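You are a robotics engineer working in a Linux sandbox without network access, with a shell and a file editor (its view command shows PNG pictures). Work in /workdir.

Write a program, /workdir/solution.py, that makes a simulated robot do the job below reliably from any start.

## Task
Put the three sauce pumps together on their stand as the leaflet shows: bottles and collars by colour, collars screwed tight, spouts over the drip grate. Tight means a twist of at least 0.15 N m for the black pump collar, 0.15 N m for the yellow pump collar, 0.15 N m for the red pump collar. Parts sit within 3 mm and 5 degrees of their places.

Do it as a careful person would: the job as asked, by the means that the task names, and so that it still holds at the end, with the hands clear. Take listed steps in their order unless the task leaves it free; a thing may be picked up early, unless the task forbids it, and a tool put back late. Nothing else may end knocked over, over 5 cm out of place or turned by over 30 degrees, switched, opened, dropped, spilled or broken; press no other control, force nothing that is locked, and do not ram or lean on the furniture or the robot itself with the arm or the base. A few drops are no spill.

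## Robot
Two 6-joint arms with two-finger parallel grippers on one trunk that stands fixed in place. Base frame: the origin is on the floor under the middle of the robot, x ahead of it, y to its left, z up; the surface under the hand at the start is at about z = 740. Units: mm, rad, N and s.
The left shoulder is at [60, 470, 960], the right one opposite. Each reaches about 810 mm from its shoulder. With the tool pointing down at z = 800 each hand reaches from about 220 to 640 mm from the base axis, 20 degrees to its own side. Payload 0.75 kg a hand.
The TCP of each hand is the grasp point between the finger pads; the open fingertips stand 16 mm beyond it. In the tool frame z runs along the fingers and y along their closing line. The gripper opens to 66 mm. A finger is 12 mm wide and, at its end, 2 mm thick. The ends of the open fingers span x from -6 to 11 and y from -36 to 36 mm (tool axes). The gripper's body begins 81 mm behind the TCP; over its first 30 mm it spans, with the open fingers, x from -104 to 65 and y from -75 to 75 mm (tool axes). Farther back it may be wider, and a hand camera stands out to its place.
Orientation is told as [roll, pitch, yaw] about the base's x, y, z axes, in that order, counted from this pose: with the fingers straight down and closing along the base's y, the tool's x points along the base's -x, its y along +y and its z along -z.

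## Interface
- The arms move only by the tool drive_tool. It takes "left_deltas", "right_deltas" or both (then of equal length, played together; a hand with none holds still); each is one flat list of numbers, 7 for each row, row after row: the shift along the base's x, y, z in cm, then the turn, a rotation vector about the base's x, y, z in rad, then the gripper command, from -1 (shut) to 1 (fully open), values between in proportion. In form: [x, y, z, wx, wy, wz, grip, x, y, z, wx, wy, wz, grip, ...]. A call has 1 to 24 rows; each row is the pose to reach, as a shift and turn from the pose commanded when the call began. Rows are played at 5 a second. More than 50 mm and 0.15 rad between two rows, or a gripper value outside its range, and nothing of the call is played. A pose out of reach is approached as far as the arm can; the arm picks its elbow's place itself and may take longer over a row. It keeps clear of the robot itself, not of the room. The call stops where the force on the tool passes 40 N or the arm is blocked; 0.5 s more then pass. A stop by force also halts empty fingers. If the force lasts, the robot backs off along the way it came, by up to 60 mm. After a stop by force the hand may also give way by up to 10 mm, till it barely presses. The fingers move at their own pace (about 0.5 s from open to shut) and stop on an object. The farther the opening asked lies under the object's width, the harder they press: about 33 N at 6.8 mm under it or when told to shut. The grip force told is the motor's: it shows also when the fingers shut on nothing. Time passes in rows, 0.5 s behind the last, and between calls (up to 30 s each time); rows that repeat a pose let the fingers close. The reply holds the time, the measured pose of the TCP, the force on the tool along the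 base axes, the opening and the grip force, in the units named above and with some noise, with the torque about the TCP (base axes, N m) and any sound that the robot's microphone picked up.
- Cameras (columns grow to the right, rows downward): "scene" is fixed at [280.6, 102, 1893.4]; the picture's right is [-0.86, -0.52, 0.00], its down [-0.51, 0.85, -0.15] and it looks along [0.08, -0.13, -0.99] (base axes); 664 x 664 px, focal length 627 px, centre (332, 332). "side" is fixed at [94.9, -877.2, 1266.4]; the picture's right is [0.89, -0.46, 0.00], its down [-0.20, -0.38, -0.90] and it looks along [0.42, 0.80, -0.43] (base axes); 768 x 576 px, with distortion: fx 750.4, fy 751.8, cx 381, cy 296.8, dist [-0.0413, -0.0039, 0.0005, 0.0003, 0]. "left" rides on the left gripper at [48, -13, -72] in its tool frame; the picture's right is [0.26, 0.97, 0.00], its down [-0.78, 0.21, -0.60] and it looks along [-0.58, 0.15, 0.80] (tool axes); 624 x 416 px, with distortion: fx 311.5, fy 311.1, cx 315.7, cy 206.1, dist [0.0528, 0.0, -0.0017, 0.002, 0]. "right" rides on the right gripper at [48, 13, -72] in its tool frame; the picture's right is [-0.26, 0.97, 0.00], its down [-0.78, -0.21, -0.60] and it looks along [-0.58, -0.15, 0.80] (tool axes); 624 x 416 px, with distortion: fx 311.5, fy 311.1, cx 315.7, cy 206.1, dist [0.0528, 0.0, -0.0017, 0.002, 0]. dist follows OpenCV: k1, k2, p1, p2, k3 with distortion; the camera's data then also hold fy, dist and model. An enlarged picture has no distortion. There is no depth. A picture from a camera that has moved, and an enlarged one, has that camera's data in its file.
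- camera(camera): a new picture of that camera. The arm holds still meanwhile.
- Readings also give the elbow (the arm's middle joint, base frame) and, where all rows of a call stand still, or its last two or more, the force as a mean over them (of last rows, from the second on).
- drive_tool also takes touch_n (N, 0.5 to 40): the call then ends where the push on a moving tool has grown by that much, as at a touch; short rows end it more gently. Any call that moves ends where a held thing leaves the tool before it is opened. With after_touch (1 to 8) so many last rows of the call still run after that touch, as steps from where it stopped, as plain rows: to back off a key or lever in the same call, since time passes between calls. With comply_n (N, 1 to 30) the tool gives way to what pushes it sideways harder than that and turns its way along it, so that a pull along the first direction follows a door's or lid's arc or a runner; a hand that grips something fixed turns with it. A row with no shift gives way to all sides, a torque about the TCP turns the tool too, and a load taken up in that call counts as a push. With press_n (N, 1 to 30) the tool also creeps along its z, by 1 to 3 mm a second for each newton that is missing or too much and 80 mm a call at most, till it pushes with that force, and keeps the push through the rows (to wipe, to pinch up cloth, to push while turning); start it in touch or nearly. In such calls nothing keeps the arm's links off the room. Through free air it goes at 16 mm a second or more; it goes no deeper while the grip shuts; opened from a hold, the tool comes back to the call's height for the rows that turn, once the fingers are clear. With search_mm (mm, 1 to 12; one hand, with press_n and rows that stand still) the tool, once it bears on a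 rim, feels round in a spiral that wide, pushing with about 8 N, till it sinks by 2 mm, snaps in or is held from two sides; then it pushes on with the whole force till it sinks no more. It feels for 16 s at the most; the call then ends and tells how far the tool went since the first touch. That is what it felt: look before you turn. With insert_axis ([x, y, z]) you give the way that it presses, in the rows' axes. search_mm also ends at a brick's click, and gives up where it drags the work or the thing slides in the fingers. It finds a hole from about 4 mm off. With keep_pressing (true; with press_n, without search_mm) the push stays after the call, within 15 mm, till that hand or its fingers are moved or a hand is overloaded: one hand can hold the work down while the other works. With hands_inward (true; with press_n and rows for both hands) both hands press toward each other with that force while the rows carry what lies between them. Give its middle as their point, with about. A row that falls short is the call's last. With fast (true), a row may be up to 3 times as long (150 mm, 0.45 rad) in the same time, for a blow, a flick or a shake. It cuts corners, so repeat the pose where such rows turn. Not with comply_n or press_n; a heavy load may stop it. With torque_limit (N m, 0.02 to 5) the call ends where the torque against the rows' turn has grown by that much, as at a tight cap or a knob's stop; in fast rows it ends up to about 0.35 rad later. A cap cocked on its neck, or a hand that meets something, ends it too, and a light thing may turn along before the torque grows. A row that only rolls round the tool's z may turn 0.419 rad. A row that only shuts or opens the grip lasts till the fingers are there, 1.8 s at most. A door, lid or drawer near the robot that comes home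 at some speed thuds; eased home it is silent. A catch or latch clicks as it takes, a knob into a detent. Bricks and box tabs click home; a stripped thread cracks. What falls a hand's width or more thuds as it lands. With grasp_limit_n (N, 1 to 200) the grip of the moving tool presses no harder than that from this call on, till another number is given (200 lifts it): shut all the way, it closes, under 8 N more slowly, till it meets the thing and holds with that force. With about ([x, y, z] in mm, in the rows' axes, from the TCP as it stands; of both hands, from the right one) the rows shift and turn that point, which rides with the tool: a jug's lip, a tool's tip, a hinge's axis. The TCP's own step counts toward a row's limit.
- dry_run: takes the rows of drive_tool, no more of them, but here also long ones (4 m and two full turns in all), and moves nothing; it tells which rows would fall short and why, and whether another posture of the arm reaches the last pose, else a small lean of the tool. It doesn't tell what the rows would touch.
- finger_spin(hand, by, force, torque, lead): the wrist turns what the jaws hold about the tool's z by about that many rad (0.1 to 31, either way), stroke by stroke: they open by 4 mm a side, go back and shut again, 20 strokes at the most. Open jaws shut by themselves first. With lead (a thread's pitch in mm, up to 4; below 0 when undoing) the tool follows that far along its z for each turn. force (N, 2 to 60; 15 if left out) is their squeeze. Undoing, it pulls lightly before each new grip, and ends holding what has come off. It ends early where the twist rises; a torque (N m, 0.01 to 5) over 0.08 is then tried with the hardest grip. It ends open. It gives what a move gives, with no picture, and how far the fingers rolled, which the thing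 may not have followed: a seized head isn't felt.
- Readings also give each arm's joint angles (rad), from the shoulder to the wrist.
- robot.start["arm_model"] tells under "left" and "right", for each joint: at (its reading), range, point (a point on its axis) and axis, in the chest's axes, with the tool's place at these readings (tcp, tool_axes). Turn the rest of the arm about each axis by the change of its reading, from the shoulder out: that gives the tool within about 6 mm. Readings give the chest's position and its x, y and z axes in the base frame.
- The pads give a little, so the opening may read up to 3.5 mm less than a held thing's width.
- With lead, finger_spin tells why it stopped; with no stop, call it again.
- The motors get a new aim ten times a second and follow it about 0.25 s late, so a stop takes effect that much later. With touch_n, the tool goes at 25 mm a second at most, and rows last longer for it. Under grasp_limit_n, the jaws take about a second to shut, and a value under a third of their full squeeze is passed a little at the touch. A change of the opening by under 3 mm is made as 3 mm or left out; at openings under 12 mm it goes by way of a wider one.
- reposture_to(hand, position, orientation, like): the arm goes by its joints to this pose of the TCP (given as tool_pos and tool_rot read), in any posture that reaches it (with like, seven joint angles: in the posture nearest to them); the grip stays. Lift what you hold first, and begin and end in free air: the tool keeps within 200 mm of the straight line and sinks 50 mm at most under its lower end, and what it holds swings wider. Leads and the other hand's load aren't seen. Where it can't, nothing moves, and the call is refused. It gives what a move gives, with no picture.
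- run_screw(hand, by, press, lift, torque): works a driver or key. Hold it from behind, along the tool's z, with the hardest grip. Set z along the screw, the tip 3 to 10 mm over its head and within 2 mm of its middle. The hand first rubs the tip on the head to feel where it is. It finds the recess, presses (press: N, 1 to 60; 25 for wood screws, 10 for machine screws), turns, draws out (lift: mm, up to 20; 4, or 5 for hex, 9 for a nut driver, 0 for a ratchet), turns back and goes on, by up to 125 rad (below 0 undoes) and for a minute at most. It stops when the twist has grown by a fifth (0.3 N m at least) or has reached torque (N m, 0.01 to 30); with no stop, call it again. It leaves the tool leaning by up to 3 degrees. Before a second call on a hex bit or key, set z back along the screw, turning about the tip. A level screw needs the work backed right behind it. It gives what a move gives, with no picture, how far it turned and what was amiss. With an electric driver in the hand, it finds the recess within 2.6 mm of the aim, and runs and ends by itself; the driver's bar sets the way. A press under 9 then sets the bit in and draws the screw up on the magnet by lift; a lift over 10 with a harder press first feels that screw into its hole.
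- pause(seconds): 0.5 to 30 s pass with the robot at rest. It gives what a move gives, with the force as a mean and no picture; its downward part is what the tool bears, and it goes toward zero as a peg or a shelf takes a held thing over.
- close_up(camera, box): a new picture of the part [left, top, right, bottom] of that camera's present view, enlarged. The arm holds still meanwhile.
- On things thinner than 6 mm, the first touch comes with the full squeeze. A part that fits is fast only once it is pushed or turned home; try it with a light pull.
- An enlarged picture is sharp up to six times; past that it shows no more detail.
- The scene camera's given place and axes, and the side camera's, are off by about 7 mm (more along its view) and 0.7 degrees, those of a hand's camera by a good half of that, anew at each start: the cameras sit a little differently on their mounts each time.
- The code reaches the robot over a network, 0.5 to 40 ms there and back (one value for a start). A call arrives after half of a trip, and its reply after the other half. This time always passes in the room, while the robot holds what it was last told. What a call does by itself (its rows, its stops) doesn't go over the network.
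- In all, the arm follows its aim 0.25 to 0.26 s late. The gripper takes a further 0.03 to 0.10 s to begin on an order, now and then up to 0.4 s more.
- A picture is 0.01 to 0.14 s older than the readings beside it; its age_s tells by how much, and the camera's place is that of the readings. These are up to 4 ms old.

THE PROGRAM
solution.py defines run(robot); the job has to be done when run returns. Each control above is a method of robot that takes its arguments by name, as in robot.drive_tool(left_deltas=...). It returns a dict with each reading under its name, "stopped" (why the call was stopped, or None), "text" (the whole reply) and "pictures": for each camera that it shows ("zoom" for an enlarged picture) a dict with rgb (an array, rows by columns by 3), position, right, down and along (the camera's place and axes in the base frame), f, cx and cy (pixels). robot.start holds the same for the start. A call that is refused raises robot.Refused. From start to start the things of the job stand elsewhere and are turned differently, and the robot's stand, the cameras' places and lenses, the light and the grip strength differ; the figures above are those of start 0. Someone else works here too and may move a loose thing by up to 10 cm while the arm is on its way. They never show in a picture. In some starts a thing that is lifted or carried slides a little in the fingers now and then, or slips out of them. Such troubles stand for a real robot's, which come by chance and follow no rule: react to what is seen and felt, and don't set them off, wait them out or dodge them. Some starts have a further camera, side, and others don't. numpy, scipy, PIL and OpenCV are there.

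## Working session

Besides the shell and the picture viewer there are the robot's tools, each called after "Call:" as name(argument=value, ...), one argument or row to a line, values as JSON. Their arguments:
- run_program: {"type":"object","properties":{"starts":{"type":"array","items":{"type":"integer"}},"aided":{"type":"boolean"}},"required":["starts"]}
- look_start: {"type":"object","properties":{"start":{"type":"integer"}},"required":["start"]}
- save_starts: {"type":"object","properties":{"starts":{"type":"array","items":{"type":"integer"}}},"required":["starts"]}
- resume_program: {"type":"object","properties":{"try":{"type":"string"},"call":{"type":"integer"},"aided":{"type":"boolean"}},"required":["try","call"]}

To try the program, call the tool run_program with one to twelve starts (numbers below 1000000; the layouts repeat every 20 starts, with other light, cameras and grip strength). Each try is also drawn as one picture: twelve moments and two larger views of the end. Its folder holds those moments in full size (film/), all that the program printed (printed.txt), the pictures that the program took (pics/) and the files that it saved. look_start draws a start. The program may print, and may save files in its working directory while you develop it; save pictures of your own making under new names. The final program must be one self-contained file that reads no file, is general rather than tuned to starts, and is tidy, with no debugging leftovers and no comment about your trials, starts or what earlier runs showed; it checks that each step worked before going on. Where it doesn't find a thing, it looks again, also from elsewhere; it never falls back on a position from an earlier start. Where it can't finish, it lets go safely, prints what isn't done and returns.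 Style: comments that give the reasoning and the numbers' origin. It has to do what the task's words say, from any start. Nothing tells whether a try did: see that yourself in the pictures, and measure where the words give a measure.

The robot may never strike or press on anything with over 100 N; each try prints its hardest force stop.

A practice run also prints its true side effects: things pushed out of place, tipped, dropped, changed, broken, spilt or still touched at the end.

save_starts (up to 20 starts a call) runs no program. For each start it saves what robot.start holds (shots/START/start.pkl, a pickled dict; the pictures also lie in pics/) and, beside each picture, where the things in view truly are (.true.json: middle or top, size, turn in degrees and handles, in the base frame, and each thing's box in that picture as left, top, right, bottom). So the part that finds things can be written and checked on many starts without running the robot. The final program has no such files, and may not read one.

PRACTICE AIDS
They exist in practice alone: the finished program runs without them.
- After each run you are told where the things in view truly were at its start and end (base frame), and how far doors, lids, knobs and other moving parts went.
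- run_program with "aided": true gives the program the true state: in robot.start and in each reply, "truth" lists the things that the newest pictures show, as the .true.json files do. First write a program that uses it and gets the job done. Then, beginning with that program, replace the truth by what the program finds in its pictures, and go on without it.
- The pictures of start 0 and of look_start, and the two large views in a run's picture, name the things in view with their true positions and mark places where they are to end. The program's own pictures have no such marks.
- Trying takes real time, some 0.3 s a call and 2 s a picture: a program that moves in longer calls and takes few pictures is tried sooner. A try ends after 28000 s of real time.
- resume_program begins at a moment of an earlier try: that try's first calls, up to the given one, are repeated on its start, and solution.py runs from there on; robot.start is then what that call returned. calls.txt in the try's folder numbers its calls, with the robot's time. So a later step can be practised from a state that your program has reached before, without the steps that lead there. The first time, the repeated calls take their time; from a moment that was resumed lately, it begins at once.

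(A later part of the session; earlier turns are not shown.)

View /workdir/pics/a.png

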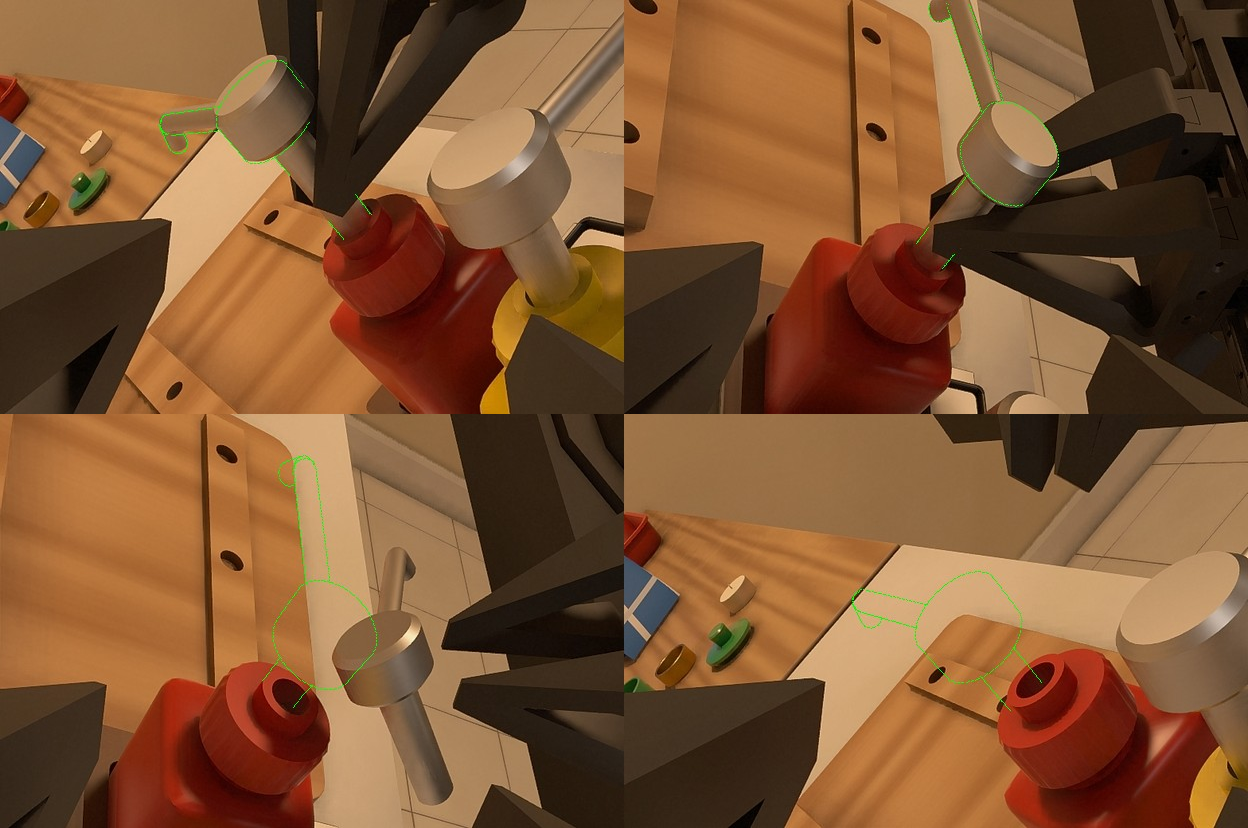

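View /workdir/pics/b.png

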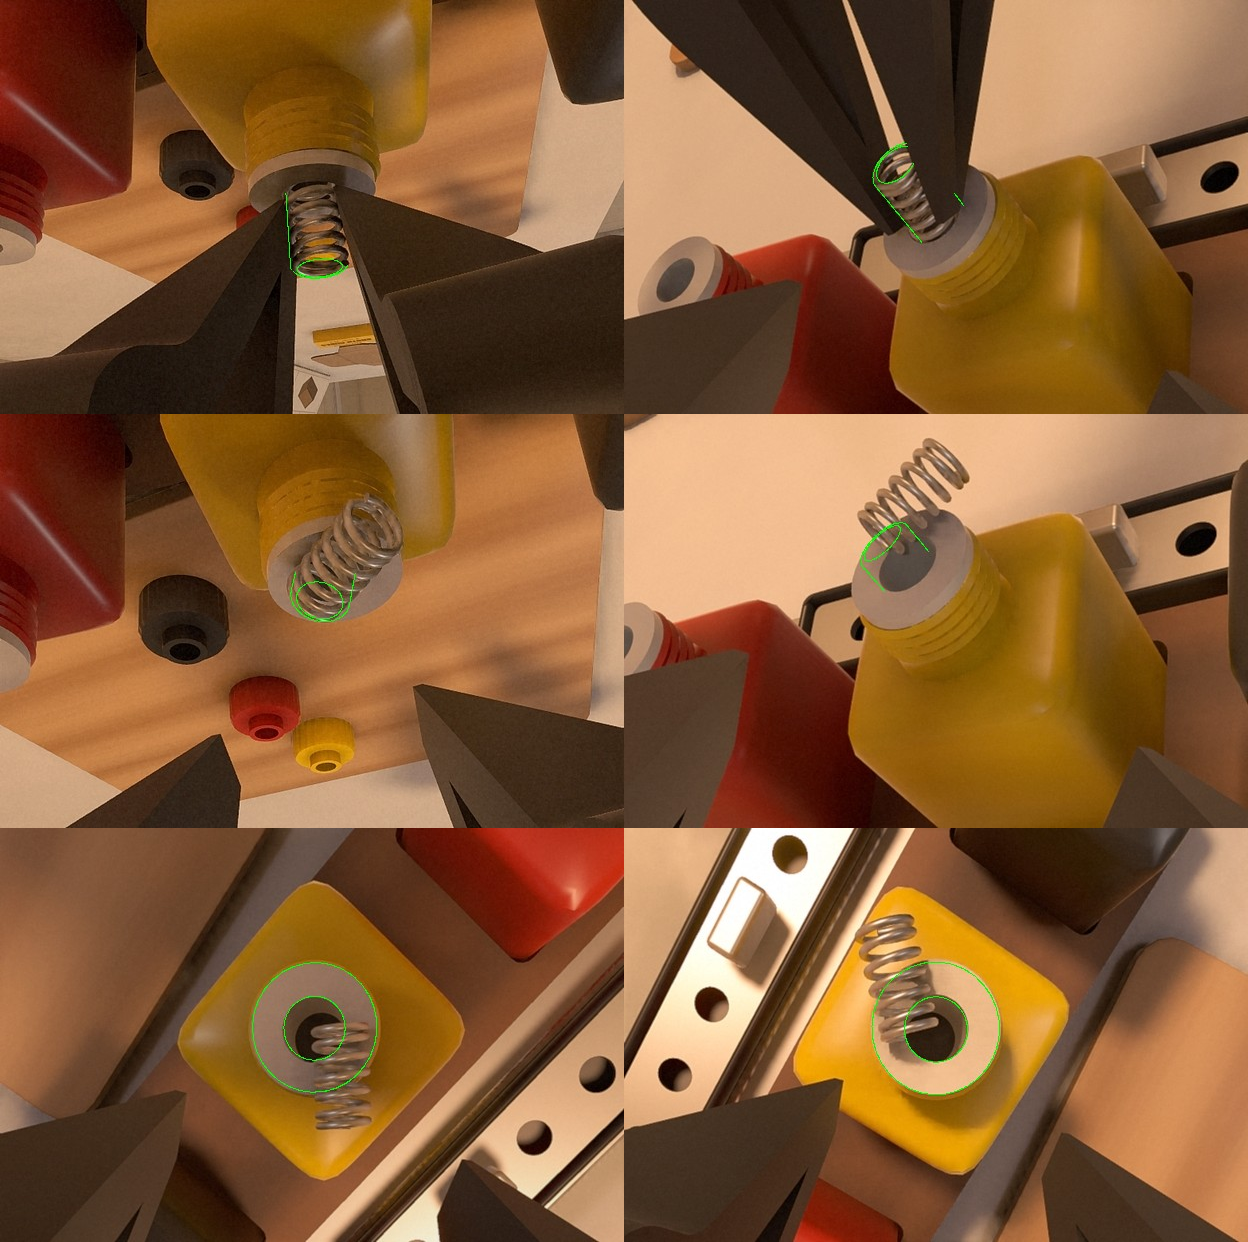

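View /workdir/runs/063_start160/film.png

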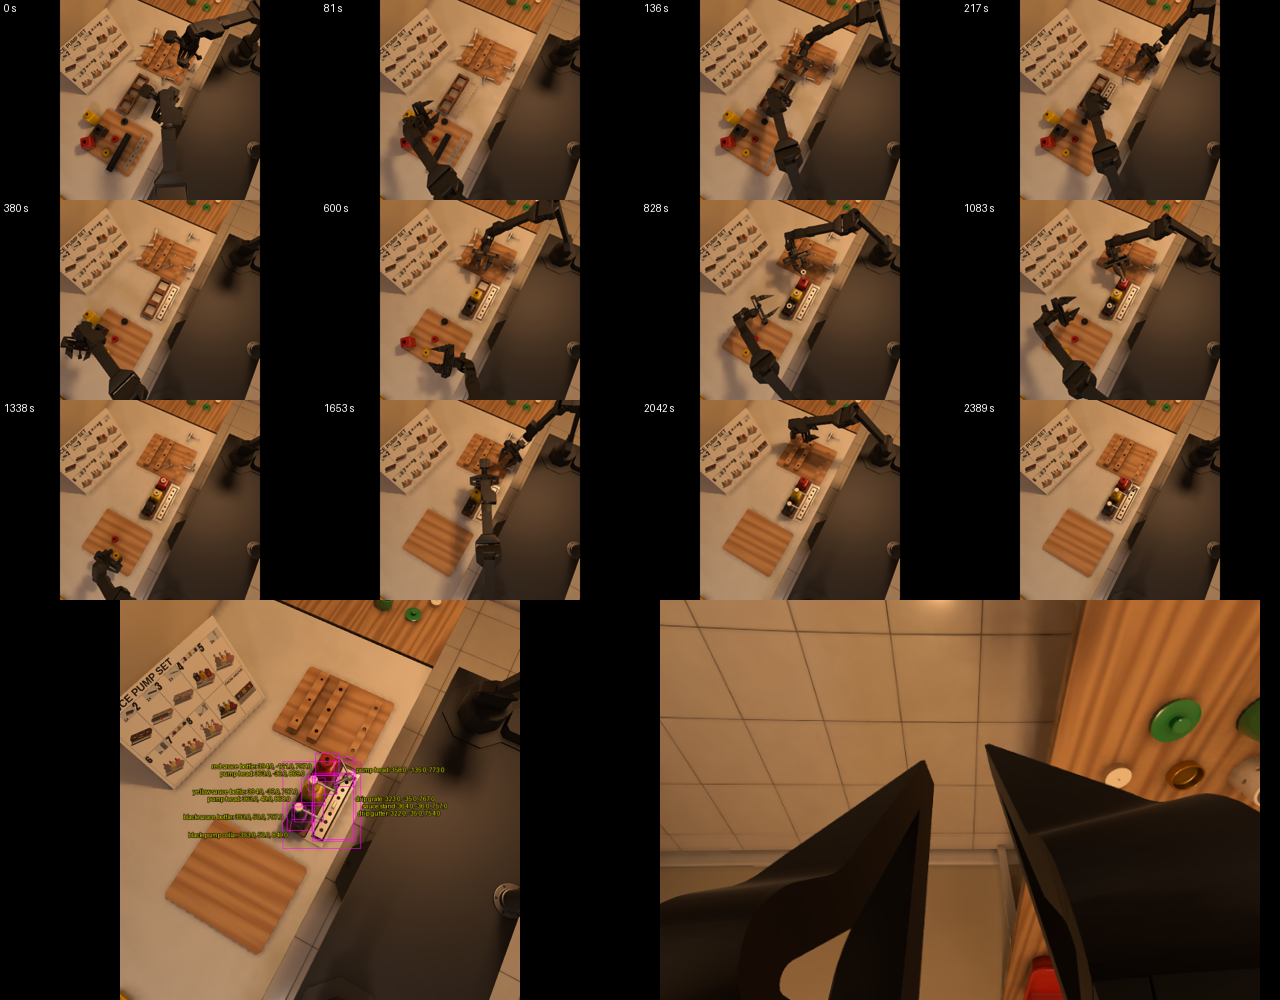

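```bash
cd /workdir; wc -l src/*.py; cat src/j_job.py
```

```text
   186 src/a_geometry.py
   170 src/b_shapes.py
   145 src/b_things.py
   405 src/c_vision.py
   284 src/d_arm.py
   175 src/e_calibration.py
   281 src/f_world.py
   300 src/g_planning.py
   339 src/h_handling.py
   334 src/i_fitting.py
   277 src/j_job.py
  2896 total


# ---------------------------------------------------------------------------
# Screwing the collars, turning the spouts, and the job as a whole
# ---------------------------------------------------------------------------

ROLL = np.eye(6)[5]
TIGHT = 0.3  # N m as read: the 0.15 asked for, and as much again for the wrist's friction and the noise
SNUG = 0.2   # N m; a collar that still runs freely reads under 0.15
ALIGNED = rad(4.5)  # a head's turn and lean together: the 5 degrees allowed, less the 0.5 that they are measured to
AIMED = 0.12        # rad; a spout that is off by less passes between fingers that are 14 mm apart
PATIENCE = 5000.0  # s; the job takes about 2000
STEPS = [(GUTTER, None), (GRATE, None), *itertools.product((BOTTLE, BARREL, SPRING, COLLAR, HEAD), POCKETS)]


def plumb(arm, point, roll, slant=0.0):
    """The posture that has the fingertips about a point, from straight above or pointed outward by so much."""
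    R = rotation(np.cross(unit((point - arm.base) * [1, 1, 0]), Z) * slant) @ DOWN
    return np.r_[posture(arm.base, pose(point - R[:, 2] * TIP[2], R))[:5], roll]


class Job(Fitter):
    def nearer_arm(self, point, opening):
        """The arm to turn something there; the other one makes room."""
        arm = min(self.arms.values(), key=lambda arm: norm((point - arm.base_at_stand)[:2]))
        arm.base, arm.opening = arm.base_at_stand, opening
        self.planner.park(self.planner.other(arm))
        return arm

    # -- the collars ---------------------------------------------------------

    def stroke(self, arm):
        """Roll the wrist through its range, following the thread down, and tell the greatest twist.
        Fingers that slip for long walk off the collar, so once the twist rises it goes by single rows,
        and by few of them; wrist, pads and bottle take up one such row with about 0.4 N m."""
        width, rising, twists = arm.width, False, [0.0]
        while arm.q[5] < 2.3 and twists[-1] <= TIGHT and max(twists[:-3], default=0) <= SNUG:
            step = 0.13 * (ROLL + np.linalg.solve(jacobian(arm.q), np.r_[Z * -PITCH / (2 * np.pi), 0, 0, 0]))
            if rising:
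                arm.drive([arm.motors + arm.lag + 0.1 * ROLL] * 3)
            else:
                with contextlib.suppress(Trouble):
                    arm.drive(list(arm.motors + arm.lag + np.arange(1, 11)[:, None] * step), torque_limit=0.15)
            twists.append(arm.reply[arm.hand + "_torque"][2])
            note("   turn", rising, round(arm.q[5], 2), twists[-1], arm.lag[5:], arm.width, bool(arm.reply["stopped"]))
            if arm.width < width - 2:
                raise Trouble("the fingers slipped off the collar")
            rising = bool(arm.reply["stopped"]) or twists[-1] > 0.16 or max(twists) > SNUG
        return max(twists)

    def screw(self, collar):
        """Screw a collar down that lies on its neck, looking at it before each stroke. One that lies
        cocked is levelled by fingers that close softly along its lean; then it drops onto the thread."""
        seat, hosts = self.world.seat(COLLAR, collar.pump), self.hosts(COLLAR, collar.pump)
        neck, twist, levellings = seat[:3, 3], 0.0, 0
        arm = self.nearer_arm(neck, 54)
        self.planner.travel(arm, plumb(arm, neck + Z * (THREAD + 27), -2.6))
        for _ in range(10):
            pictures = self.pictures_of(collar, [(arm, None)], hosts, neck, neck, 55)
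            T, score = self.locate(collar, pictures, *[(guess, [1.2, 1.2, 3], 3.3) for guess in (collar.T, shifted(seat, Z * THREAD))])
            note("check", "collar", round(score, 2), gap(seat, T) * [1, 1, 1, 57, 57, 57])
            if score < 0.25:
                if not collar.turned:
                    collar.lose()
                raise Trouble(f"the {collar.name} is not on its neck")
            collar.T, height, cocked = T, T[2, 3] - neck[2], angle(T[:3, 2], Z) > 0.13
            # A look from above tells the height to a few mm only; the turns that it took count too.
            if twist > TIGHT and height < (5.5 if collar.turned > 9 else 2.5):
                collar.T, collar.done = seat, True
                return
            levellings += cocked
            if levellings > 2 and not collar.turned:
                collar.loose_at(T)
                raise Trouble(f"the {collar.name} lies cocked on its neck")
            roll = -2.6 + cocked * ((heading(arm.tool[:3, 1]) - heading(T[:3, 2]) + arm.q[5] + 2.6) % np.pi)
            arm.roll(roll)
            arm.close_in(forward(arm.base, plumb(arm, neck + Z * (np.clip(height, 0, THREAD + 3) + 7), roll)), stride=3)
            arm.grip(0, grasp_limit_n=3 if cocked else 25 if twist > SNUG else 17)
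            twist = self.stroke(arm) if not cocked and 34 < arm.width < 38.2 else 0.0
            collar.turned += (arm.q[5] - roll) * (arm.q[5] > roll + 0.1)
            arm.grip(54, grasp_limit_n=200)
            arm.rise(20)
            arm.make_sure()
        raise Trouble(f"the {collar.name} does not screw down")

    # -- the heads -----------------------------------------------------------

    def misalignment(self, head):
        """The turn that brings a spout over the grate (the short way, unless another head is in that), and
        the head's lean. The scene camera finds the cap first, and then the spout on its
        round about it. The cap's face is 39 mm above the collar, in whose hole the stem has 0.6 mm of play."""
        seat = self.world.seat(HEAD, head.pump)
        self.planner.park(*self.arms.values())
        picture, sideways = self.scene.picture(apply(seat, Z * 53), 85), freedom([3, 3, 0.01], 0.0001)
        T = fit(CAP, seat, [picture], sideways)
        T = max((T @ pose(R=rz(a)) for a in np.arange(0, 2 * np.pi, 0.01)), key=lambda each: picture.agreement(SPOUT, each, [(CAP, T)]))
        T = polish(HEAD.shape, T, [picture], freedom([1, 1, 0.1], [0.03, 0.03, 0.02]))
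        score, by = picture.agreement(SPOUT, T, [(CAP, T)]), wrap(heading(seat[:3, 0]) - heading(T[:3, 0]))
        show("spout", [picture], [(HEAD.shape, T)])
        if score < 0.25:
            head.lose()
            raise Trouble(f"there is no head on the {head.pump} pump")
        head.T = seat @ pose(R=rz(-by))
        heads = [(part.shape, part.T) for part in self.world.parts if part.fitted and part.kind is HEAD and part is not head]
        collar = fit(COLLAR_FROM_ABOVE, self.world.seat(COLLAR, head.pump), [picture], sideways / 2, [(HEAD.shape, T), *heads])
        lean = max(norm((fit(CAP_FACE, seat, [picture], sideways) - collar)[:2, 3]) - 0.6, 0) / 39
        note("check", "head", "spout", head.pump, round(score, 2), round(np.degrees(by), 1), round(np.degrees(lean), 1))
        if abs(by) > 0.5 and any(clearance([(head.shape, seat @ pose(R=rz(-a)))], heads, 3) < 3 for a in np.linspace(0, by, 25)[:-2]):
            by -= np.sign(by) * 2 * np.pi
        return by, lean

    def hover(self, head, line, by=0.0, out=0.0):
        """Bring a hand over a head, closing along this line and with room to roll by so much. It slants where the
        arm would else be stretched, at the cap or so far out along the spout. Tells the arm, the seat as it sees it,
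        and the tool's pose about the cap."""
        seat, hosts = self.world.seat(HEAD, head.pump), self.hosts(HEAD, head.pump)
        cap = apply(seat, Z * 48)
        arm = self.nearer_arm(cap, 50)
        slant = np.clip((max(norm((apply(seat, -Y * y) - arm.base)[:2]) for y in (0, out)) - 550) / 200, 0, 0.35)
        roll = by / 2 + wrap(heading(forward(0, plumb(arm, cap, 0, slant))[:3, 1]) - heading(line) - by / 2, np.pi)
        self.planner.travel(arm, plumb(arm, cap + Z * 22, roll, slant))
        T, score = self.locate(head, self.pictures_of(head, [(arm, None)], hosts, seat[:3, 3], cap, 70), (head.T, [1.2, 1.2, 3], 1.5))
        note("  cap", round(score, 2), (T - seat)[2, 3:], round(slant, 2))
        seat = shifted(seat, Z * (T - seat)[2, 3] * (score > 0.25))
        return arm, seat, forward(arm.base, plumb(arm, apply(seat, Z * 48), roll, slant))

    def aim_spout(self, head):
        """Turn a head by its cap, on which a light grip does, till the spout is about over the grate."""
        for _ in range(6):
            by = np.clip(self.misalignment(head)[0], -2.5, 2.5)
            if abs(by) < AIMED:
                head.done = True
                return
            arm, seat, tool = self.hover(head, head.T[:3, 0], by)
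            arm.close_in(tool, stride=3)
            arm.grip(0, grasp_limit_n=6)
            if 23 < arm.width < 28:
                arm.roll(arm.q[5] - by)
                head.T = turn_about(seat[:3, 3], rz(by)) @ head.T
            arm.grip(50, grasp_limit_n=200)
            arm.rise(25)
        raise Trouble(f"the spout of the {head.pump} pump does not turn over the grate")

    def straighten(self, head, turn):
        """The spout's weight makes a head lean by 3 to 6 degrees in its play, and one that is gripped falls
        back when it is let go. So the fingers straddle the spout, centre it if need be, and push the cap back
        till the stem's foot has slid to the front of the barrel; friction keeps it there. The push is brief,
        because the other heads sink forward by half a degree a second while any pump is handled."""
        arm, seat, tool = self.hover(head, self.world.stand.T[:3, 0], out=50)

        def at(y, z=45):
            return pose(apply(seat, [0, y, z]) - tool[:3, :3] @ TIP, tool[:3, :3])

        touch = next(y for y in np.arange(-35, 0, 0.5) if clearance(fingers(at(y), 14), [(CAP, seat)], 1) <= 0)
        centring = abs(turn) > 0.045  # the spout is 6.8 mm thick, so a gap of 8.5 mm at 50 mm centres it to 0.03 rad
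        arm.straight(at(-50 if centring else touch - 9, 68), pace=0.4)
        arm.close_in(at(-50 if centring else touch - 9), TIP, stride=5)
        for opening in (14, 8.5, 14) if centring else (14,):
            arm.grip(opening)
        arm.close_in(at(touch - 9), TIP, seat[:3, 1], stride=6)
        # The stem's play ends 1 to 3 mm behind the upright, and from there the bottle would tip along.
        arm.wiggle([(at(touch + y) - arm.tool)[:3, 3] for y in (-7, -7, -3, 1.5, 3.5, 3.5, 1.5, -0.5, -5, -7)])
        note("  pushed", touch, centring, gap(at(touch - 7), arm.tool)[:3] @ seat[:3, :3], arm.width)
        arm.grip(50)
        arm.rise(25)

    def true_up(self):
        """Once all heads are in, put the worst one right, and again, since handling one disturbs the others."""
        heads = [part for part in self.world.parts if part.fitted and part.kind is HEAD]
        for tries_left in range(6, -1, -1):
            faults = {head: self.misalignment(head) for head in heads}
            for head in heads:
                head.done = np.hypot(*faults[head]) < ALIGNED
            worst = max(heads, key=lambda head: np.hypot(*faults[head]), default=None)
            if not worst or worst.done or not tries_left:
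                return
            if abs(faults[worst][0]) < AIMED:
                self.straighten(worst, faults[worst][0])
            else:
                self.aim_spout(worst)

    # -- the whole -----------------------------------------------------------

    def open_steps(self):
        parts = [(kind, pump, self.world and self.world.fitted(kind, pump)) for kind, pump in STEPS]
        return [(kind, pump) for kind, pump, part in parts if not (part and part.done)]

    def advance(self, kind, pump):
        """Do what comes next for this place."""
        part, holder = self.world.fitted(kind, pump), next((arm for arm in self.arms.values() if arm.load), None)
        if holder and holder.load.kind is kind and not part:
            self.insert(holder, pump)
        elif holder:
            self.put_aside(holder)
        elif not part:
            if STEPS.index((kind, pump)) <= 2:  # the first bottle ends all drawing
                self.place_stand(final=kind is BOTTLE)
            self.fetch(kind, pump)
        elif kind is COLLAR:
            self.screw(part)
        else:
            self.aim_spout(part)

    def fit_part(self, kind, pump):
        for _ in range(10):
            if (kind, pump) not in self.open_steps():
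                return
            self.advance(*self.open_steps()[0])
        raise Trouble(f"the {kind.name} cannot be brought to its place")

    def free_hands(self, keep):
        """After a mishap: let go of what is fixed or gone, and set a part down unless it is to be kept."""
        for arm in self.arms.values():
            arm.read(self.robot.pause(seconds=0.5))
            if arm.load and arm.width <= EMPTY:
                arm.load.T = arm.carried
                arm.load.lose()
                arm.load = None
            if arm.load and arm.load.kind is STAND:
                self.let_go(arm)
            elif arm.load:
                if clearance([(arm.load.shape, arm.carried)], self.world.shapes(arm.load), 35) < 35:
                    self.lift(arm)
                if not keep:
                    self.put_aside(arm)
            elif arm.opening < 5:
                arm.grip(min(arm.width + 14, OPEN), grasp_limit_n=200)
                self.draw_back(arm)

    def persist(self, action, *arguments):
        """Try an action again after each mishap. What is held is first kept, then kept while stock
        is taken, and the third time set down to be taken anew."""
        for attempt in range(16):
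            if max(arm.reply["t"] for arm in self.arms.values()) > PATIENCE:
                break
            try:
                if self.world:
                    self.planner.mishaps = attempt
                if self.world and attempt:
                    self.free_hands(keep=attempt % 3)
                    if attempt % 3 != 1 or not any(arm.load for arm in self.arms.values()):
                        self.survey()
                return action(*arguments)
            except Exception as error:
                print(f"{action.__name__}: {error}")
                note("TROUBLE", action.__name__, error)
        raise Trouble("it went wrong time after time")

    def do(self):
        for action in self.prepare, self.take_stock:
            self.persist(action)
            checkpoint(self, action.__name__)
        for _ in range(3):
            for kind, pump in self.open_steps():
                self.planner.detours = 0
                self.persist(self.fit_part, kind, pump)
                checkpoint(self, f"{kind.name}-{pump}")
            self.persist(self.true_up)
            if not self.open_steps():
                return

    def leave(self):
        for attempt in range(3):
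                self.free_hands(keep=False)
                return self.planner.park(*self.arms.values())


def run(robot):
    job = Job(robot)
    try:
        job.do()
    except Trouble as trouble:
        print(f"Giving up: {trouble}.")
    job.leave()
    left = [kind.name + f" ({pump} pump)" * bool(pump) for kind, pump in job.open_steps()]
    print("Not done: " + ", ".join(left) if left else "The three pumps are together on their stand.")
```

```bash
cd /workdir; cat src/i_fitting.py
```

```text
# ---------------------------------------------------------------------------
# Fitting the parts. The clearances are about half a millimetre, so the held
# part and its opening are seen together by both hands' cameras, from two sides.
# ---------------------------------------------------------------------------

# How wide (radius, mm) the floor of a barrel shows through a spring in it: 3.2 to 3.7, against 5 and more without.
CORE = 2.8, 4.4


def seated(kind, T, seat):
    """Whether a pose is the seat, as far as pictures tell. Whatever rests on a rim instead stands
    higher by its mouth, 4 mm or more. A collar need only lie on its neck, to be screwed down."""
    foot = kind.shape.corners[kind.shape.corners[:, 2] < 3]
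    rise = (apply(T, foot) - apply(seat, foot))[:, 2].max()
    aside = norm((apply(T, Z * kind.mouth) - apply(seat, Z * kind.mouth))[:2])
    note("  seated", round(rise, 1), round(aside, 1))
    return aside < 4.5 and -5 < rise < {GUTTER: 2.9, GRATE: 2.9, BARREL: 5, COLLAR: THREAD + 11, HEAD: 7}.get(kind, 4)


def slid(kind, T, pictures):
    """How far along its length a long part lies from where its sides fit. Another place must be clearly better."""
    return max(range(-100, 101), key=lambda mm: np.mean([picture.agreement(kind.token, T @ pose(X * mm)) for picture in pictures])
               + 0.2 * (abs(mm) <= 2))


class Fitter(Handler):
    def hosts(self, kind, pump):
        """What a part goes into; the first is the easier to see."""
        world = self.world
        below = {GUTTER: [], GRATE: [GUTTER], BOTTLE: [], BARREL: [BOTTLE], SPRING: [BOTTLE, BARREL],
                 COLLAR: [BOTTLE], HEAD: [BOTTLE, COLLAR]}[kind]
        return [world.stand] * (BOTTLE not in below) + [world.fitted(k, pump) for k in below]

    def targets(self, kind, pump):
        """The highest poses in which the part may be let go."""
        poses = shifted(self.world.seat(kind, pump) @ kind.turns(free=kind is HEAD), Z * (kind.mouth - kind.entry))
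        if kind is HEAD:
            heads = [(part.shape, part.T) for part in self.world.parts if part.fitted and part.kind is HEAD]
            poses = poses[[clearance([(kind.shape, shifted(T, Z * -10))], heads, 8) >= 8 for T in poses]]
        return poses

    def pictures_of(self, part, lookers, hosts, mouth, point, half):
        """Registered pictures by these arms, each given with the posture to look from (None: as it stands)."""
        pictures = {}
        for looker, q in sorted(lookers, key=lambda view: view[1] is not None and norm(view[0].q - view[1])):
            with contextlib.suppress(NoWay):
                if q is not None and np.abs(looker.q - q).max() > 0.1:
                    self.planner.travel(looker, q)
                if picture := self.registered(looker, hosts, mouth, point, half):
                    pictures[picture] = looker
        if not pictures:
            raise Trouble(f"the {hosts[0].name} is not where it was")
        for picture, looker in pictures.items():
            # The gutter's shape is solid, and would hide the grate that lies in it.
            picture.blockers += self.in_the_way(looker, part, *hosts[1:] * (part.kind is GRATE))
        return list(pictures)

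    def locate(self, part, pictures, *tries):
        """The part's pose, and how well it fits the picture that shows it best. A try is a guess, and the
        shift and swing (mm) that it is sought within; they are made in turn, till one fits well."""
        kind, fits = part.kind, []
        for guess, shift, swing in tries:
            spread = looseness(kind, guess, shift, swing)
            T = untwisted(kind, fit(kind.landmark, guess, pictures, spread), guess)
            if kind is GUTTER and len(pictures) > 1 and abs(mm := slid(kind, T, pictures)) > 2:
                T = fit(kind.landmark, T @ pose(X * mm), pictures, spread / 2)
            scores = np.array([[picture.agreement(shape, T) for picture in pictures] for shape in (kind.landmark, kind.token)])
            fits.append((T, scores.max(1).min()))
            note("  locate", part.name, scores.ravel(), gap(guess, T) * [1, 1, 1, 57, 57, 57])
            if fits[-1][1] > 0.38:
                break
        show("locate", pictures, [(kind.landmark, max(fits, key=lambda f: f[1])[0])])
        return max(fits, key=lambda f: f[1])

    def sight(self, arm, lookers, hosts, seat, slack):
        """Find how the held part stands to the opening that it goes into. If it is not where
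        it should be, it may have slid in the fingers, and is sought farther."""
        part = arm.load
        mouth, middle = seat[:3, 3] + Z * part.kind.mouth, apply(arm.carried, part.shape.middle)
        half = max(norm(middle - mouth) / 2 + part.shape.radius * 0.8 + 10, 45) * (1.5 if part.kind in (BOTTLE, *LONG) else 1)
        pictures = self.pictures_of(part, lookers, hosts, mouth, (mouth + middle) / 2, half)
        T, score = self.locate(part, pictures, *[(arm.carried, mm, min(mm, part.shape.radius * tilt))
                                                 for mm, tilt in ((slack, 0.12), (4, 0.15), (7, 0.3))])
        if score < 0.25:
            raise Trouble(f"the {part.name} is not in the fingers as it was")
        arm.grasp = inverse(T) @ arm.tool
        note("sight", part.name, "to seat", gap(T, seat) * [1, 1, 1, 57, 57, 57])

    def lookers_for(self, arm, hosts, mouth, marks, distance):
        """Two views of these points, as near to a right angle as can be. The holding hand's own is
        one, if it shows the hosts; under a hand that lies level it does not."""
        observer = self.planner.other(arm)
        lookers, eye = [(arm, None)] * bool(self.registered(arm, hosts, mouth, mouth, 70)), (arm.tool @ arm.mount)[:3, 3]
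        for _ in range(2 - len(lookers)):
            q, cost = self.planner.viewpoint(observer, marks, distance, 1.1, unit((mouth - eye) * [1, 1, 0]))
            note("observer", cost)
            if q is not None:
                lookers.append((observer, q))
                eye = (forward(observer.base, q) @ observer.mount)[:3, 3]
        return lookers

    def insert(self, arm, pump):
        world, planner, part = self.world, self.planner, arm.load
        kind, hosts = part.kind, self.hosts(part.kind, pump)
        for each in self.arms.values():
            each.base = each.base_at_stand
        targets = self.targets(kind, pump)
        turns = np.array([angle(T[:3, 0], world.stand.T[:3, 0]) for T in targets])
        target = planner.best_target(arm, targets, kind.entry + 20, 0.2 * turns * (kind is HEAD))
        if target is None:
            raise Trouble(f"the {part.name} cannot be put in as it is held")
        if target[2, 2] < 0:  # a spring's ends are alike, so the lower one is called its foot
            flip = pose(2 * part.shape.middle, rx(np.pi))
            target, arm.grasp = target @ flip, flip @ arm.grasp
        seat = shifted(target, Z * (kind.entry - kind.mouth))
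        over = shifted(seat, Z * kind.mouth)
        planner.travel(arm, posture(arm.base, shifted(over, Z * 20) @ arm.grasp))
        foot = part.shape.corners[part.shape.corners[:, 2] < 3][::3]
        marks = np.vstack([apply(shifted(over, Z * up), foot) for up in (2, 10)])
        lookers = self.lookers_for(arm, hosts, over[:3, 3], marks, 170 + part.shape.radius / 2)
        checkpoint(self, "above", arm=arm.hand, pump=pump, seat=seat, lookers=[(a.hand, q) for a, q in lookers], foot=foot)
        self.put_in(arm, lookers, pump, seat, foot)

    def put_in(self, arm, lookers, pump, seat, foot):
        """Look, close in and go down; a part that lands on the rim is lifted, and it starts over."""
        world, planner, part = self.world, self.planner, arm.load
        kind, hosts = part.kind, self.hosts(part.kind, pump)
        over = shifted(seat, Z * kind.mouth)

        def lower(goal, **options):
            return arm.close_in(goal @ arm.grasp, apply(inverse(arm.grasp), foot.mean(0)), **options)

        def sunk():
            self.sight(arm, lookers, hosts, seat, 1.5)
            note("  depth", round(kind.mouth - (apply(arm.carried, foot) - apply(seat, foot))[:, 2].mean(), 1))
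            return kind.mouth - (apply(arm.carried, foot) - apply(seat, foot))[:, 2].mean()

        for attempt in range(8):
            self.sight(arm, lookers, hosts, seat, 3 if attempt == 0 else 2)
            miss = gap(arm.carried, shifted(over, Z * 21))
            if norm(miss[:3]) > 5 or norm(miss[3:]) > 0.08:
                arm.straight(shifted(over, Z * 21) @ arm.grasp, pace=0.4)
            lower(shifted(over, Z * (16 if kind in LONG else 12)), stride=4)
            self.sight(arm, lookers, hosts, seat, 1.2)
            if kind in LONG:
                self.hook_in(arm, seat)
                break
            # It is let go as low as the fingers can come.
            height = next((h for h in np.arange((THREAD - 1.5) * (kind is COLLAR), kind.mouth - kind.entry) if planner.hand_fits(
                arm, shifted(seat, Z * h) @ arm.grasp, min(arm.width + 8, OPEN), world.shapes(part))), kind.mouth - kind.entry)
            goal = shifted(seat, Z * height)
            TRACE.clear()
            left = lower(goal, stride=5 if kind is BARREL else 2, touch=kind.mouth - height + 2)
            note("  down", round(left, 1), [(*(t[:3] + Z * (height - kind.mouth)).round(1).tolist(), round(float(t[-1]))) for t in TRACE])
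            if kind is COLLAR:
                # On the neck's rim it has 6.5 mm left to go, on the thread 1.5.
                for turn in 0, np.pi, 0.4, np.pi - 0.4, -0.4, np.pi + 0.4:
                    if left > 4.6:
                        self.rub(arm, rz(turn) @ world.stand.T[:3, 0])
                        left = lower(goal, stride=1.5, touch=10)
                        note("  rub", round(left, 1), arm.pressing)
                if left <= 4.6:
                    break
            depth = sunk()
            for turn in (0, 0.5, -0.5) * (kind is not COLLAR):
                if depth < kind.entry - 1.7:
                    miss = (apply(seat, foot) - apply(arm.carried, foot)).mean(0) * [1, 1, 0]
                    if norm(miss) > 6:
                        break
                    # Once it is past the rim it only rubs on the walls, and is pushed harder.
                    if kind is BOTTLE or depth < 3:
                        self.rub(arm, rz(turn) @ unit(miss), norm(miss))
                    left = lower(goal, stride=2, touch=(kind.mouth + 5) * (depth < 3))
                    note("  rub", round(left, 1), miss)
                    depth = sunk()
            if depth > kind.entry - 1.7:
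                break
            arm.lift(22 + max(depth, 0))
        else:
            raise Trouble(f"the {part.name} does not go in")
        checkpoint(self, "in", arm=arm.hand, pump=pump, seat=seat, lookers=[(a.hand, q) for a, q in lookers], foot=foot)
        self.let_go(arm, sweep=kind in LONG)
        self.see_home(arm, part, lookers, pump, seat)

    def rub(self, arm, way, miss=0.0):
        """Slide a part that has landed on a rim, miss short of its opening, over it with a push of about 6 N. A
        bottle goes round twice and is turned to and fro. Other parts go there and back by more, because
        the top of the bottle under them gives by 4 mm before they slide."""
        arm.relax()
        if arm.load.kind is BOTTLE:
            phases = np.linspace(0, 4 * np.pi, 19)
            shifts = [way * miss + 2.2 * rz(phase) @ way for phase in phases]
            arm.wiggle(np.array([*shifts, way * miss, way * miss]) - 3 * Z, np.r_[0.04 * np.sin(1.5 * phases), 0, 0])
        else:
            arm.wiggle(np.outer(np.array([0, 2.5, 5, 7.5, 7.5, 5, 2.5, 0, -2, -4, -6, -6, -3, 0, 0]) + miss, way) - 3 * Z)

    def hook_in(self, arm, seat):
        """A long part's place is seen well across it but poorly along it. So the end that the
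        camera sees goes in first, 4 mm short, and is slid against the end of the opening. A light
        grip lets the part swivel when that end lands, so that it does not bend the wrist aside."""
        kind = arm.load.kind
        ahead = -seat[:3, 0] * np.sign(seat[:3, 0] @ arm.tool[:3, 0])
        tilted = shifted(turn_about(seat[:3, 3], rotation(np.cross(Z, ahead) * (kind.mouth + 1.5) / kind.shape.half[0])) @ seat, -4 * ahead)
        arm.close_in(shifted(tilted, Z * (2 * kind.mouth + 3)) @ arm.grasp, stride=1.5)
        note("  hook", gap(arm.carried, tilted) * [1, 1, 1, 57, 57, 57])
        arm.grip(0, grasp_limit_n=5)
        arm.close_in(shifted(tilted, Z * kind.mouth) @ arm.grasp, stride=2, touch=kind.mouth)
        left = arm.close_in(shifted(tilted, Z * kind.mouth + 9 * ahead) @ arm.grasp, way=ahead, stride=2, touch=3)
        if left < 0.7 and arm.pressing @ ahead < 2.5:  # it has met no end, so it rides on a rim and has gone too far
            note("  overshot")
            arm.close_in(shifted(tilted, Z * kind.mouth + 5 * ahead) @ arm.grasp, way=-ahead, stride=2)
        note("  slid", gap(arm.carried, seat) * [1, 1, 1, 57, 57, 57], arm.width)

    def see_home(self, arm, part, lookers, pump, seat):
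        """Check a part that has been let go. A long one that is nearly in is shoved, three times at most."""
        for shoves in range(4):
            if self.check(part, lookers, pump, seat):
                return
            miss = gap(part.T, seat)
            if part.kind not in LONG or shoves == 3 or norm(miss[:3]) > 14 or norm(miss[3:]) > 0.3:
                break
            self.shove(arm, part, seat)
        if part.kind is GRATE and self.planner.mishaps % 3 == 2:  # then it may be the gutter that is not down
            gutter = self.world.fitted(GUTTER)
            gutter.loose_at(gutter.T)
        raise Trouble(f"the {part.name} is not down in its place")

    def shove(self, arm, part, seat):
        """Take a long part lightly where it was let go, and slide it to its place and 2.5 mm on toward
        its low end, so that the high end comes off the rim. A pitch of 0.02 rad tells that end for sure."""
        far = (seat - part.T)[:3, 3] @ seat[:3, 0] - 2.5 * np.clip(part.T[2, 0] / 0.02, -1, 1)
        tool = pose(part.T[:3, 3], seat[:3, :3]) @ arm.grasp
        arm.straight(backed(tool, 14), pace=0.4)
        arm.close_in(tool, TIP, tool[:3, 2], stride=3)
        arm.grip(0, grasp_limit_n=5)
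        arm.close_in(shifted(arm.tool, far * seat[:3, 0]), way=np.copysign(1, far) * seat[:3, 0], stride=2, touch=3)
        note("  shoved", round(far, 1), arm.width, gap(tool, arm.tool)[:3] @ seat[:3, :3])
        arm.load = part
        self.let_go(arm, sweep=True)

    def check(self, part, lookers, pump, seat):
        """Look whether a part that has been let go is in its seat, or still up where it was."""
        kind, top = part.kind, apply(seat, part.shape.middle) + Z * part.shape.half[2] * 0.6
        pictures = self.pictures_of(part, lookers, self.hosts(kind, pump), top, top, max(part.shape.radius + 10, 45))
        guesses = [shifted(seat, Z * THREAD * (kind is COLLAR))] * (kind is not SPRING) + [part.T]
        T, score = self.locate(part, pictures, *[(guess, [1.5, 1.5, 4], min(3, part.shape.radius * 0.13)) for guess in guesses])
        note("check", part.name, round(score, 2), gap(seat, T) * [1, 1, 1, 57, 57, 57])
        # A spring that is down shows from above only.
        if kind is SPRING and (T[2, 3] < seat[2, 3] + 15 or min(picture.agreement(kind.token, T) for picture in pictures) < 0.25):
            T, score = seat, float(CORE[0] < self.floor_shown(pump) < CORE[1])
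        if score < 0.25:
            part.lose()
            raise Trouble(f"the {part.name} has not stayed where it was put")
        part.loose_at(T)
        return self.accept(part, pump, seat)

    def accept(self, part, pump, seat):
        """Book a part as fitted, if it is in its seat."""
        if seated(part.kind, part.T, seat):
            part.fitted, part.pump, part.done = True, pump, part.kind not in (COLLAR, HEAD)
            if part.done:
                part.T = min(seat @ part.kind.turns(), key=lambda T: norm(gap(T, part.T)[3:]))
        return part.fitted

    def floor_shown(self, pump):
        """Look straight down a barrel's bore, whose floor is darker than all else there, and tell
        the radius of the largest disc of that floor that shows."""
        hosts = self.hosts(SPRING, pump)
        mouth = self.world.seat(SPRING, pump)[:3, 3] + Z * SPRING.mouth
        for arm in sorted(self.arms.values(), key=lambda arm: norm(mouth - arm.base)):
            self.planner.park(self.planner.other(arm))
            if (q := self.planner.viewpoint(arm, mouth + ring(3, 6)[::4], 130, 0, steep=True)[0]) is not None:
                break
        else:
            raise Trouble(f"no hand can look into the barrel of the {pump} pump")
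        self.planner.travel(arm, q)
        picture = self.registered(arm, hosts, mouth, mouth, 45) or arm.picture(mouth, 45)
        grey, cells = picture.soft.mean(2) + 5, np.arange(-9, 9, 0.2)
        floor = mouth + block(cells, cells, [-SPRING.mouth]).reshape(len(cells), -1, 3)
        through = norm(picture.on_plane(picture.pixels(floor), mouth) - mouth, axis=-1) < 7
        level = cv2.medianBlur(picture.at(grey, floor), 5)
        # The floor has a tenth to a fifth of the flange's brightness, and the walls at least half as much again.
        dark = level < min(1.45 * np.percentile(level[through], 10), 0.4 * np.median(picture.at(grey, mouth + ring(0, 10))))
        radius = 0.2 * cv2.distanceTransform(np.pad(np.uint8(through & dark), 1), cv2.DIST_L2, 5).max()
        note("  floor", pump, round(angle(picture.eye - mouth, Z), 2), round(radius, 1))
        show("bore", [picture], [(FLANGE, hosts[-1].T)])
        return radius

    def spring_astray(self, springs, pump):
        """After a mishap a spring may have got into a barrel unseen, or lie on it. It is the one
        that is missing, or that was put next to there, or that the scene camera is least sure of."""
        seat, shown = self.world.seat(SPRING, pump), self.floor_shown(pump)
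        if shown < CORE[1]:
            spring = min(springs, key=lambda part: 0 if part.T is None else min(norm((part.T - seat)[:2, 3]) / 100, 0.4 + part.score))
            top = shifted(seat, Z * SPRING.mouth)
            if shown > CORE[0]:
                spring.loose_at(seat)
                self.accept(spring, pump, seat)
            elif spring.T is None or norm(spring.middle - top[:3, 3]) > 20:
                spring.loose_at(top)
                spring.guesses += [top @ pose(6 * Z, rz(a) @ ry(np.pi / 2)) @ pose(-spring.shape.middle) for a in np.arange(0, 3, 0.5)]

    def fetch(self, kind, pump):
        """Take the handiest part for this place; one that no hand can bring there as it lies is laid down otherwise."""
        world, planner = self.world, self.planner
        parts = [part for part in world.parts if part.kind is kind and not part.fitted and part.colour in (None, pump)]
        if kind is SPRING and planner.mishaps:
            self.spring_astray(parts, pump)
            if world.fitted(kind, pump):
                return
        seat, lost = world.seat(kind, pump), [part for part in parts if part.T is None]
        if lost == parts:
            self.look_around(parts[0])
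        parts = [part for part in parts if part.T is not None]
        # One that has stuck on its way in is in the way of any other.
        parts = [part for part in parts if norm((part.T - seat)[:2, 3]) < 20] or parts
        targets, lift = self.targets(kind, pump), kind.entry + 20
        # Where none can be brought as it lies, they get their turns, the nearest first.
        parts.sort(key=lambda part: min(norm(part.middle - arm.base) for arm in self.arms.values()))
        parts = list(np.roll(parts, -planner.mishaps))
        plans = [planner.direct(part, targets, lift) for part in parts]
        note("plans", [p and (p.arm.hand, round(float(p.cost), 2)) for p in plans])
        part, plan = min(zip(parts, plans), key=lambda pair: pair[1].cost if pair[1] else np.inf)
        pictures = self.look_at(part, [plan.arm] if plan else self.arms.values())
        # A long part with one end up looks nearly right, so it does not get a second verdict at once.
        if norm((part.T - seat)[:2, 3]) < 20 and (kind not in LONG or planner.mishaps > 3) and self.accept(part, pump, seat):
            return
        if plan := planner.direct(part, targets, lift):
            self.take(plan, pictures)
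            self.lift(plan.arm)
        else:
            self.regrasp(part, targets, lift, pictures=pictures)
```

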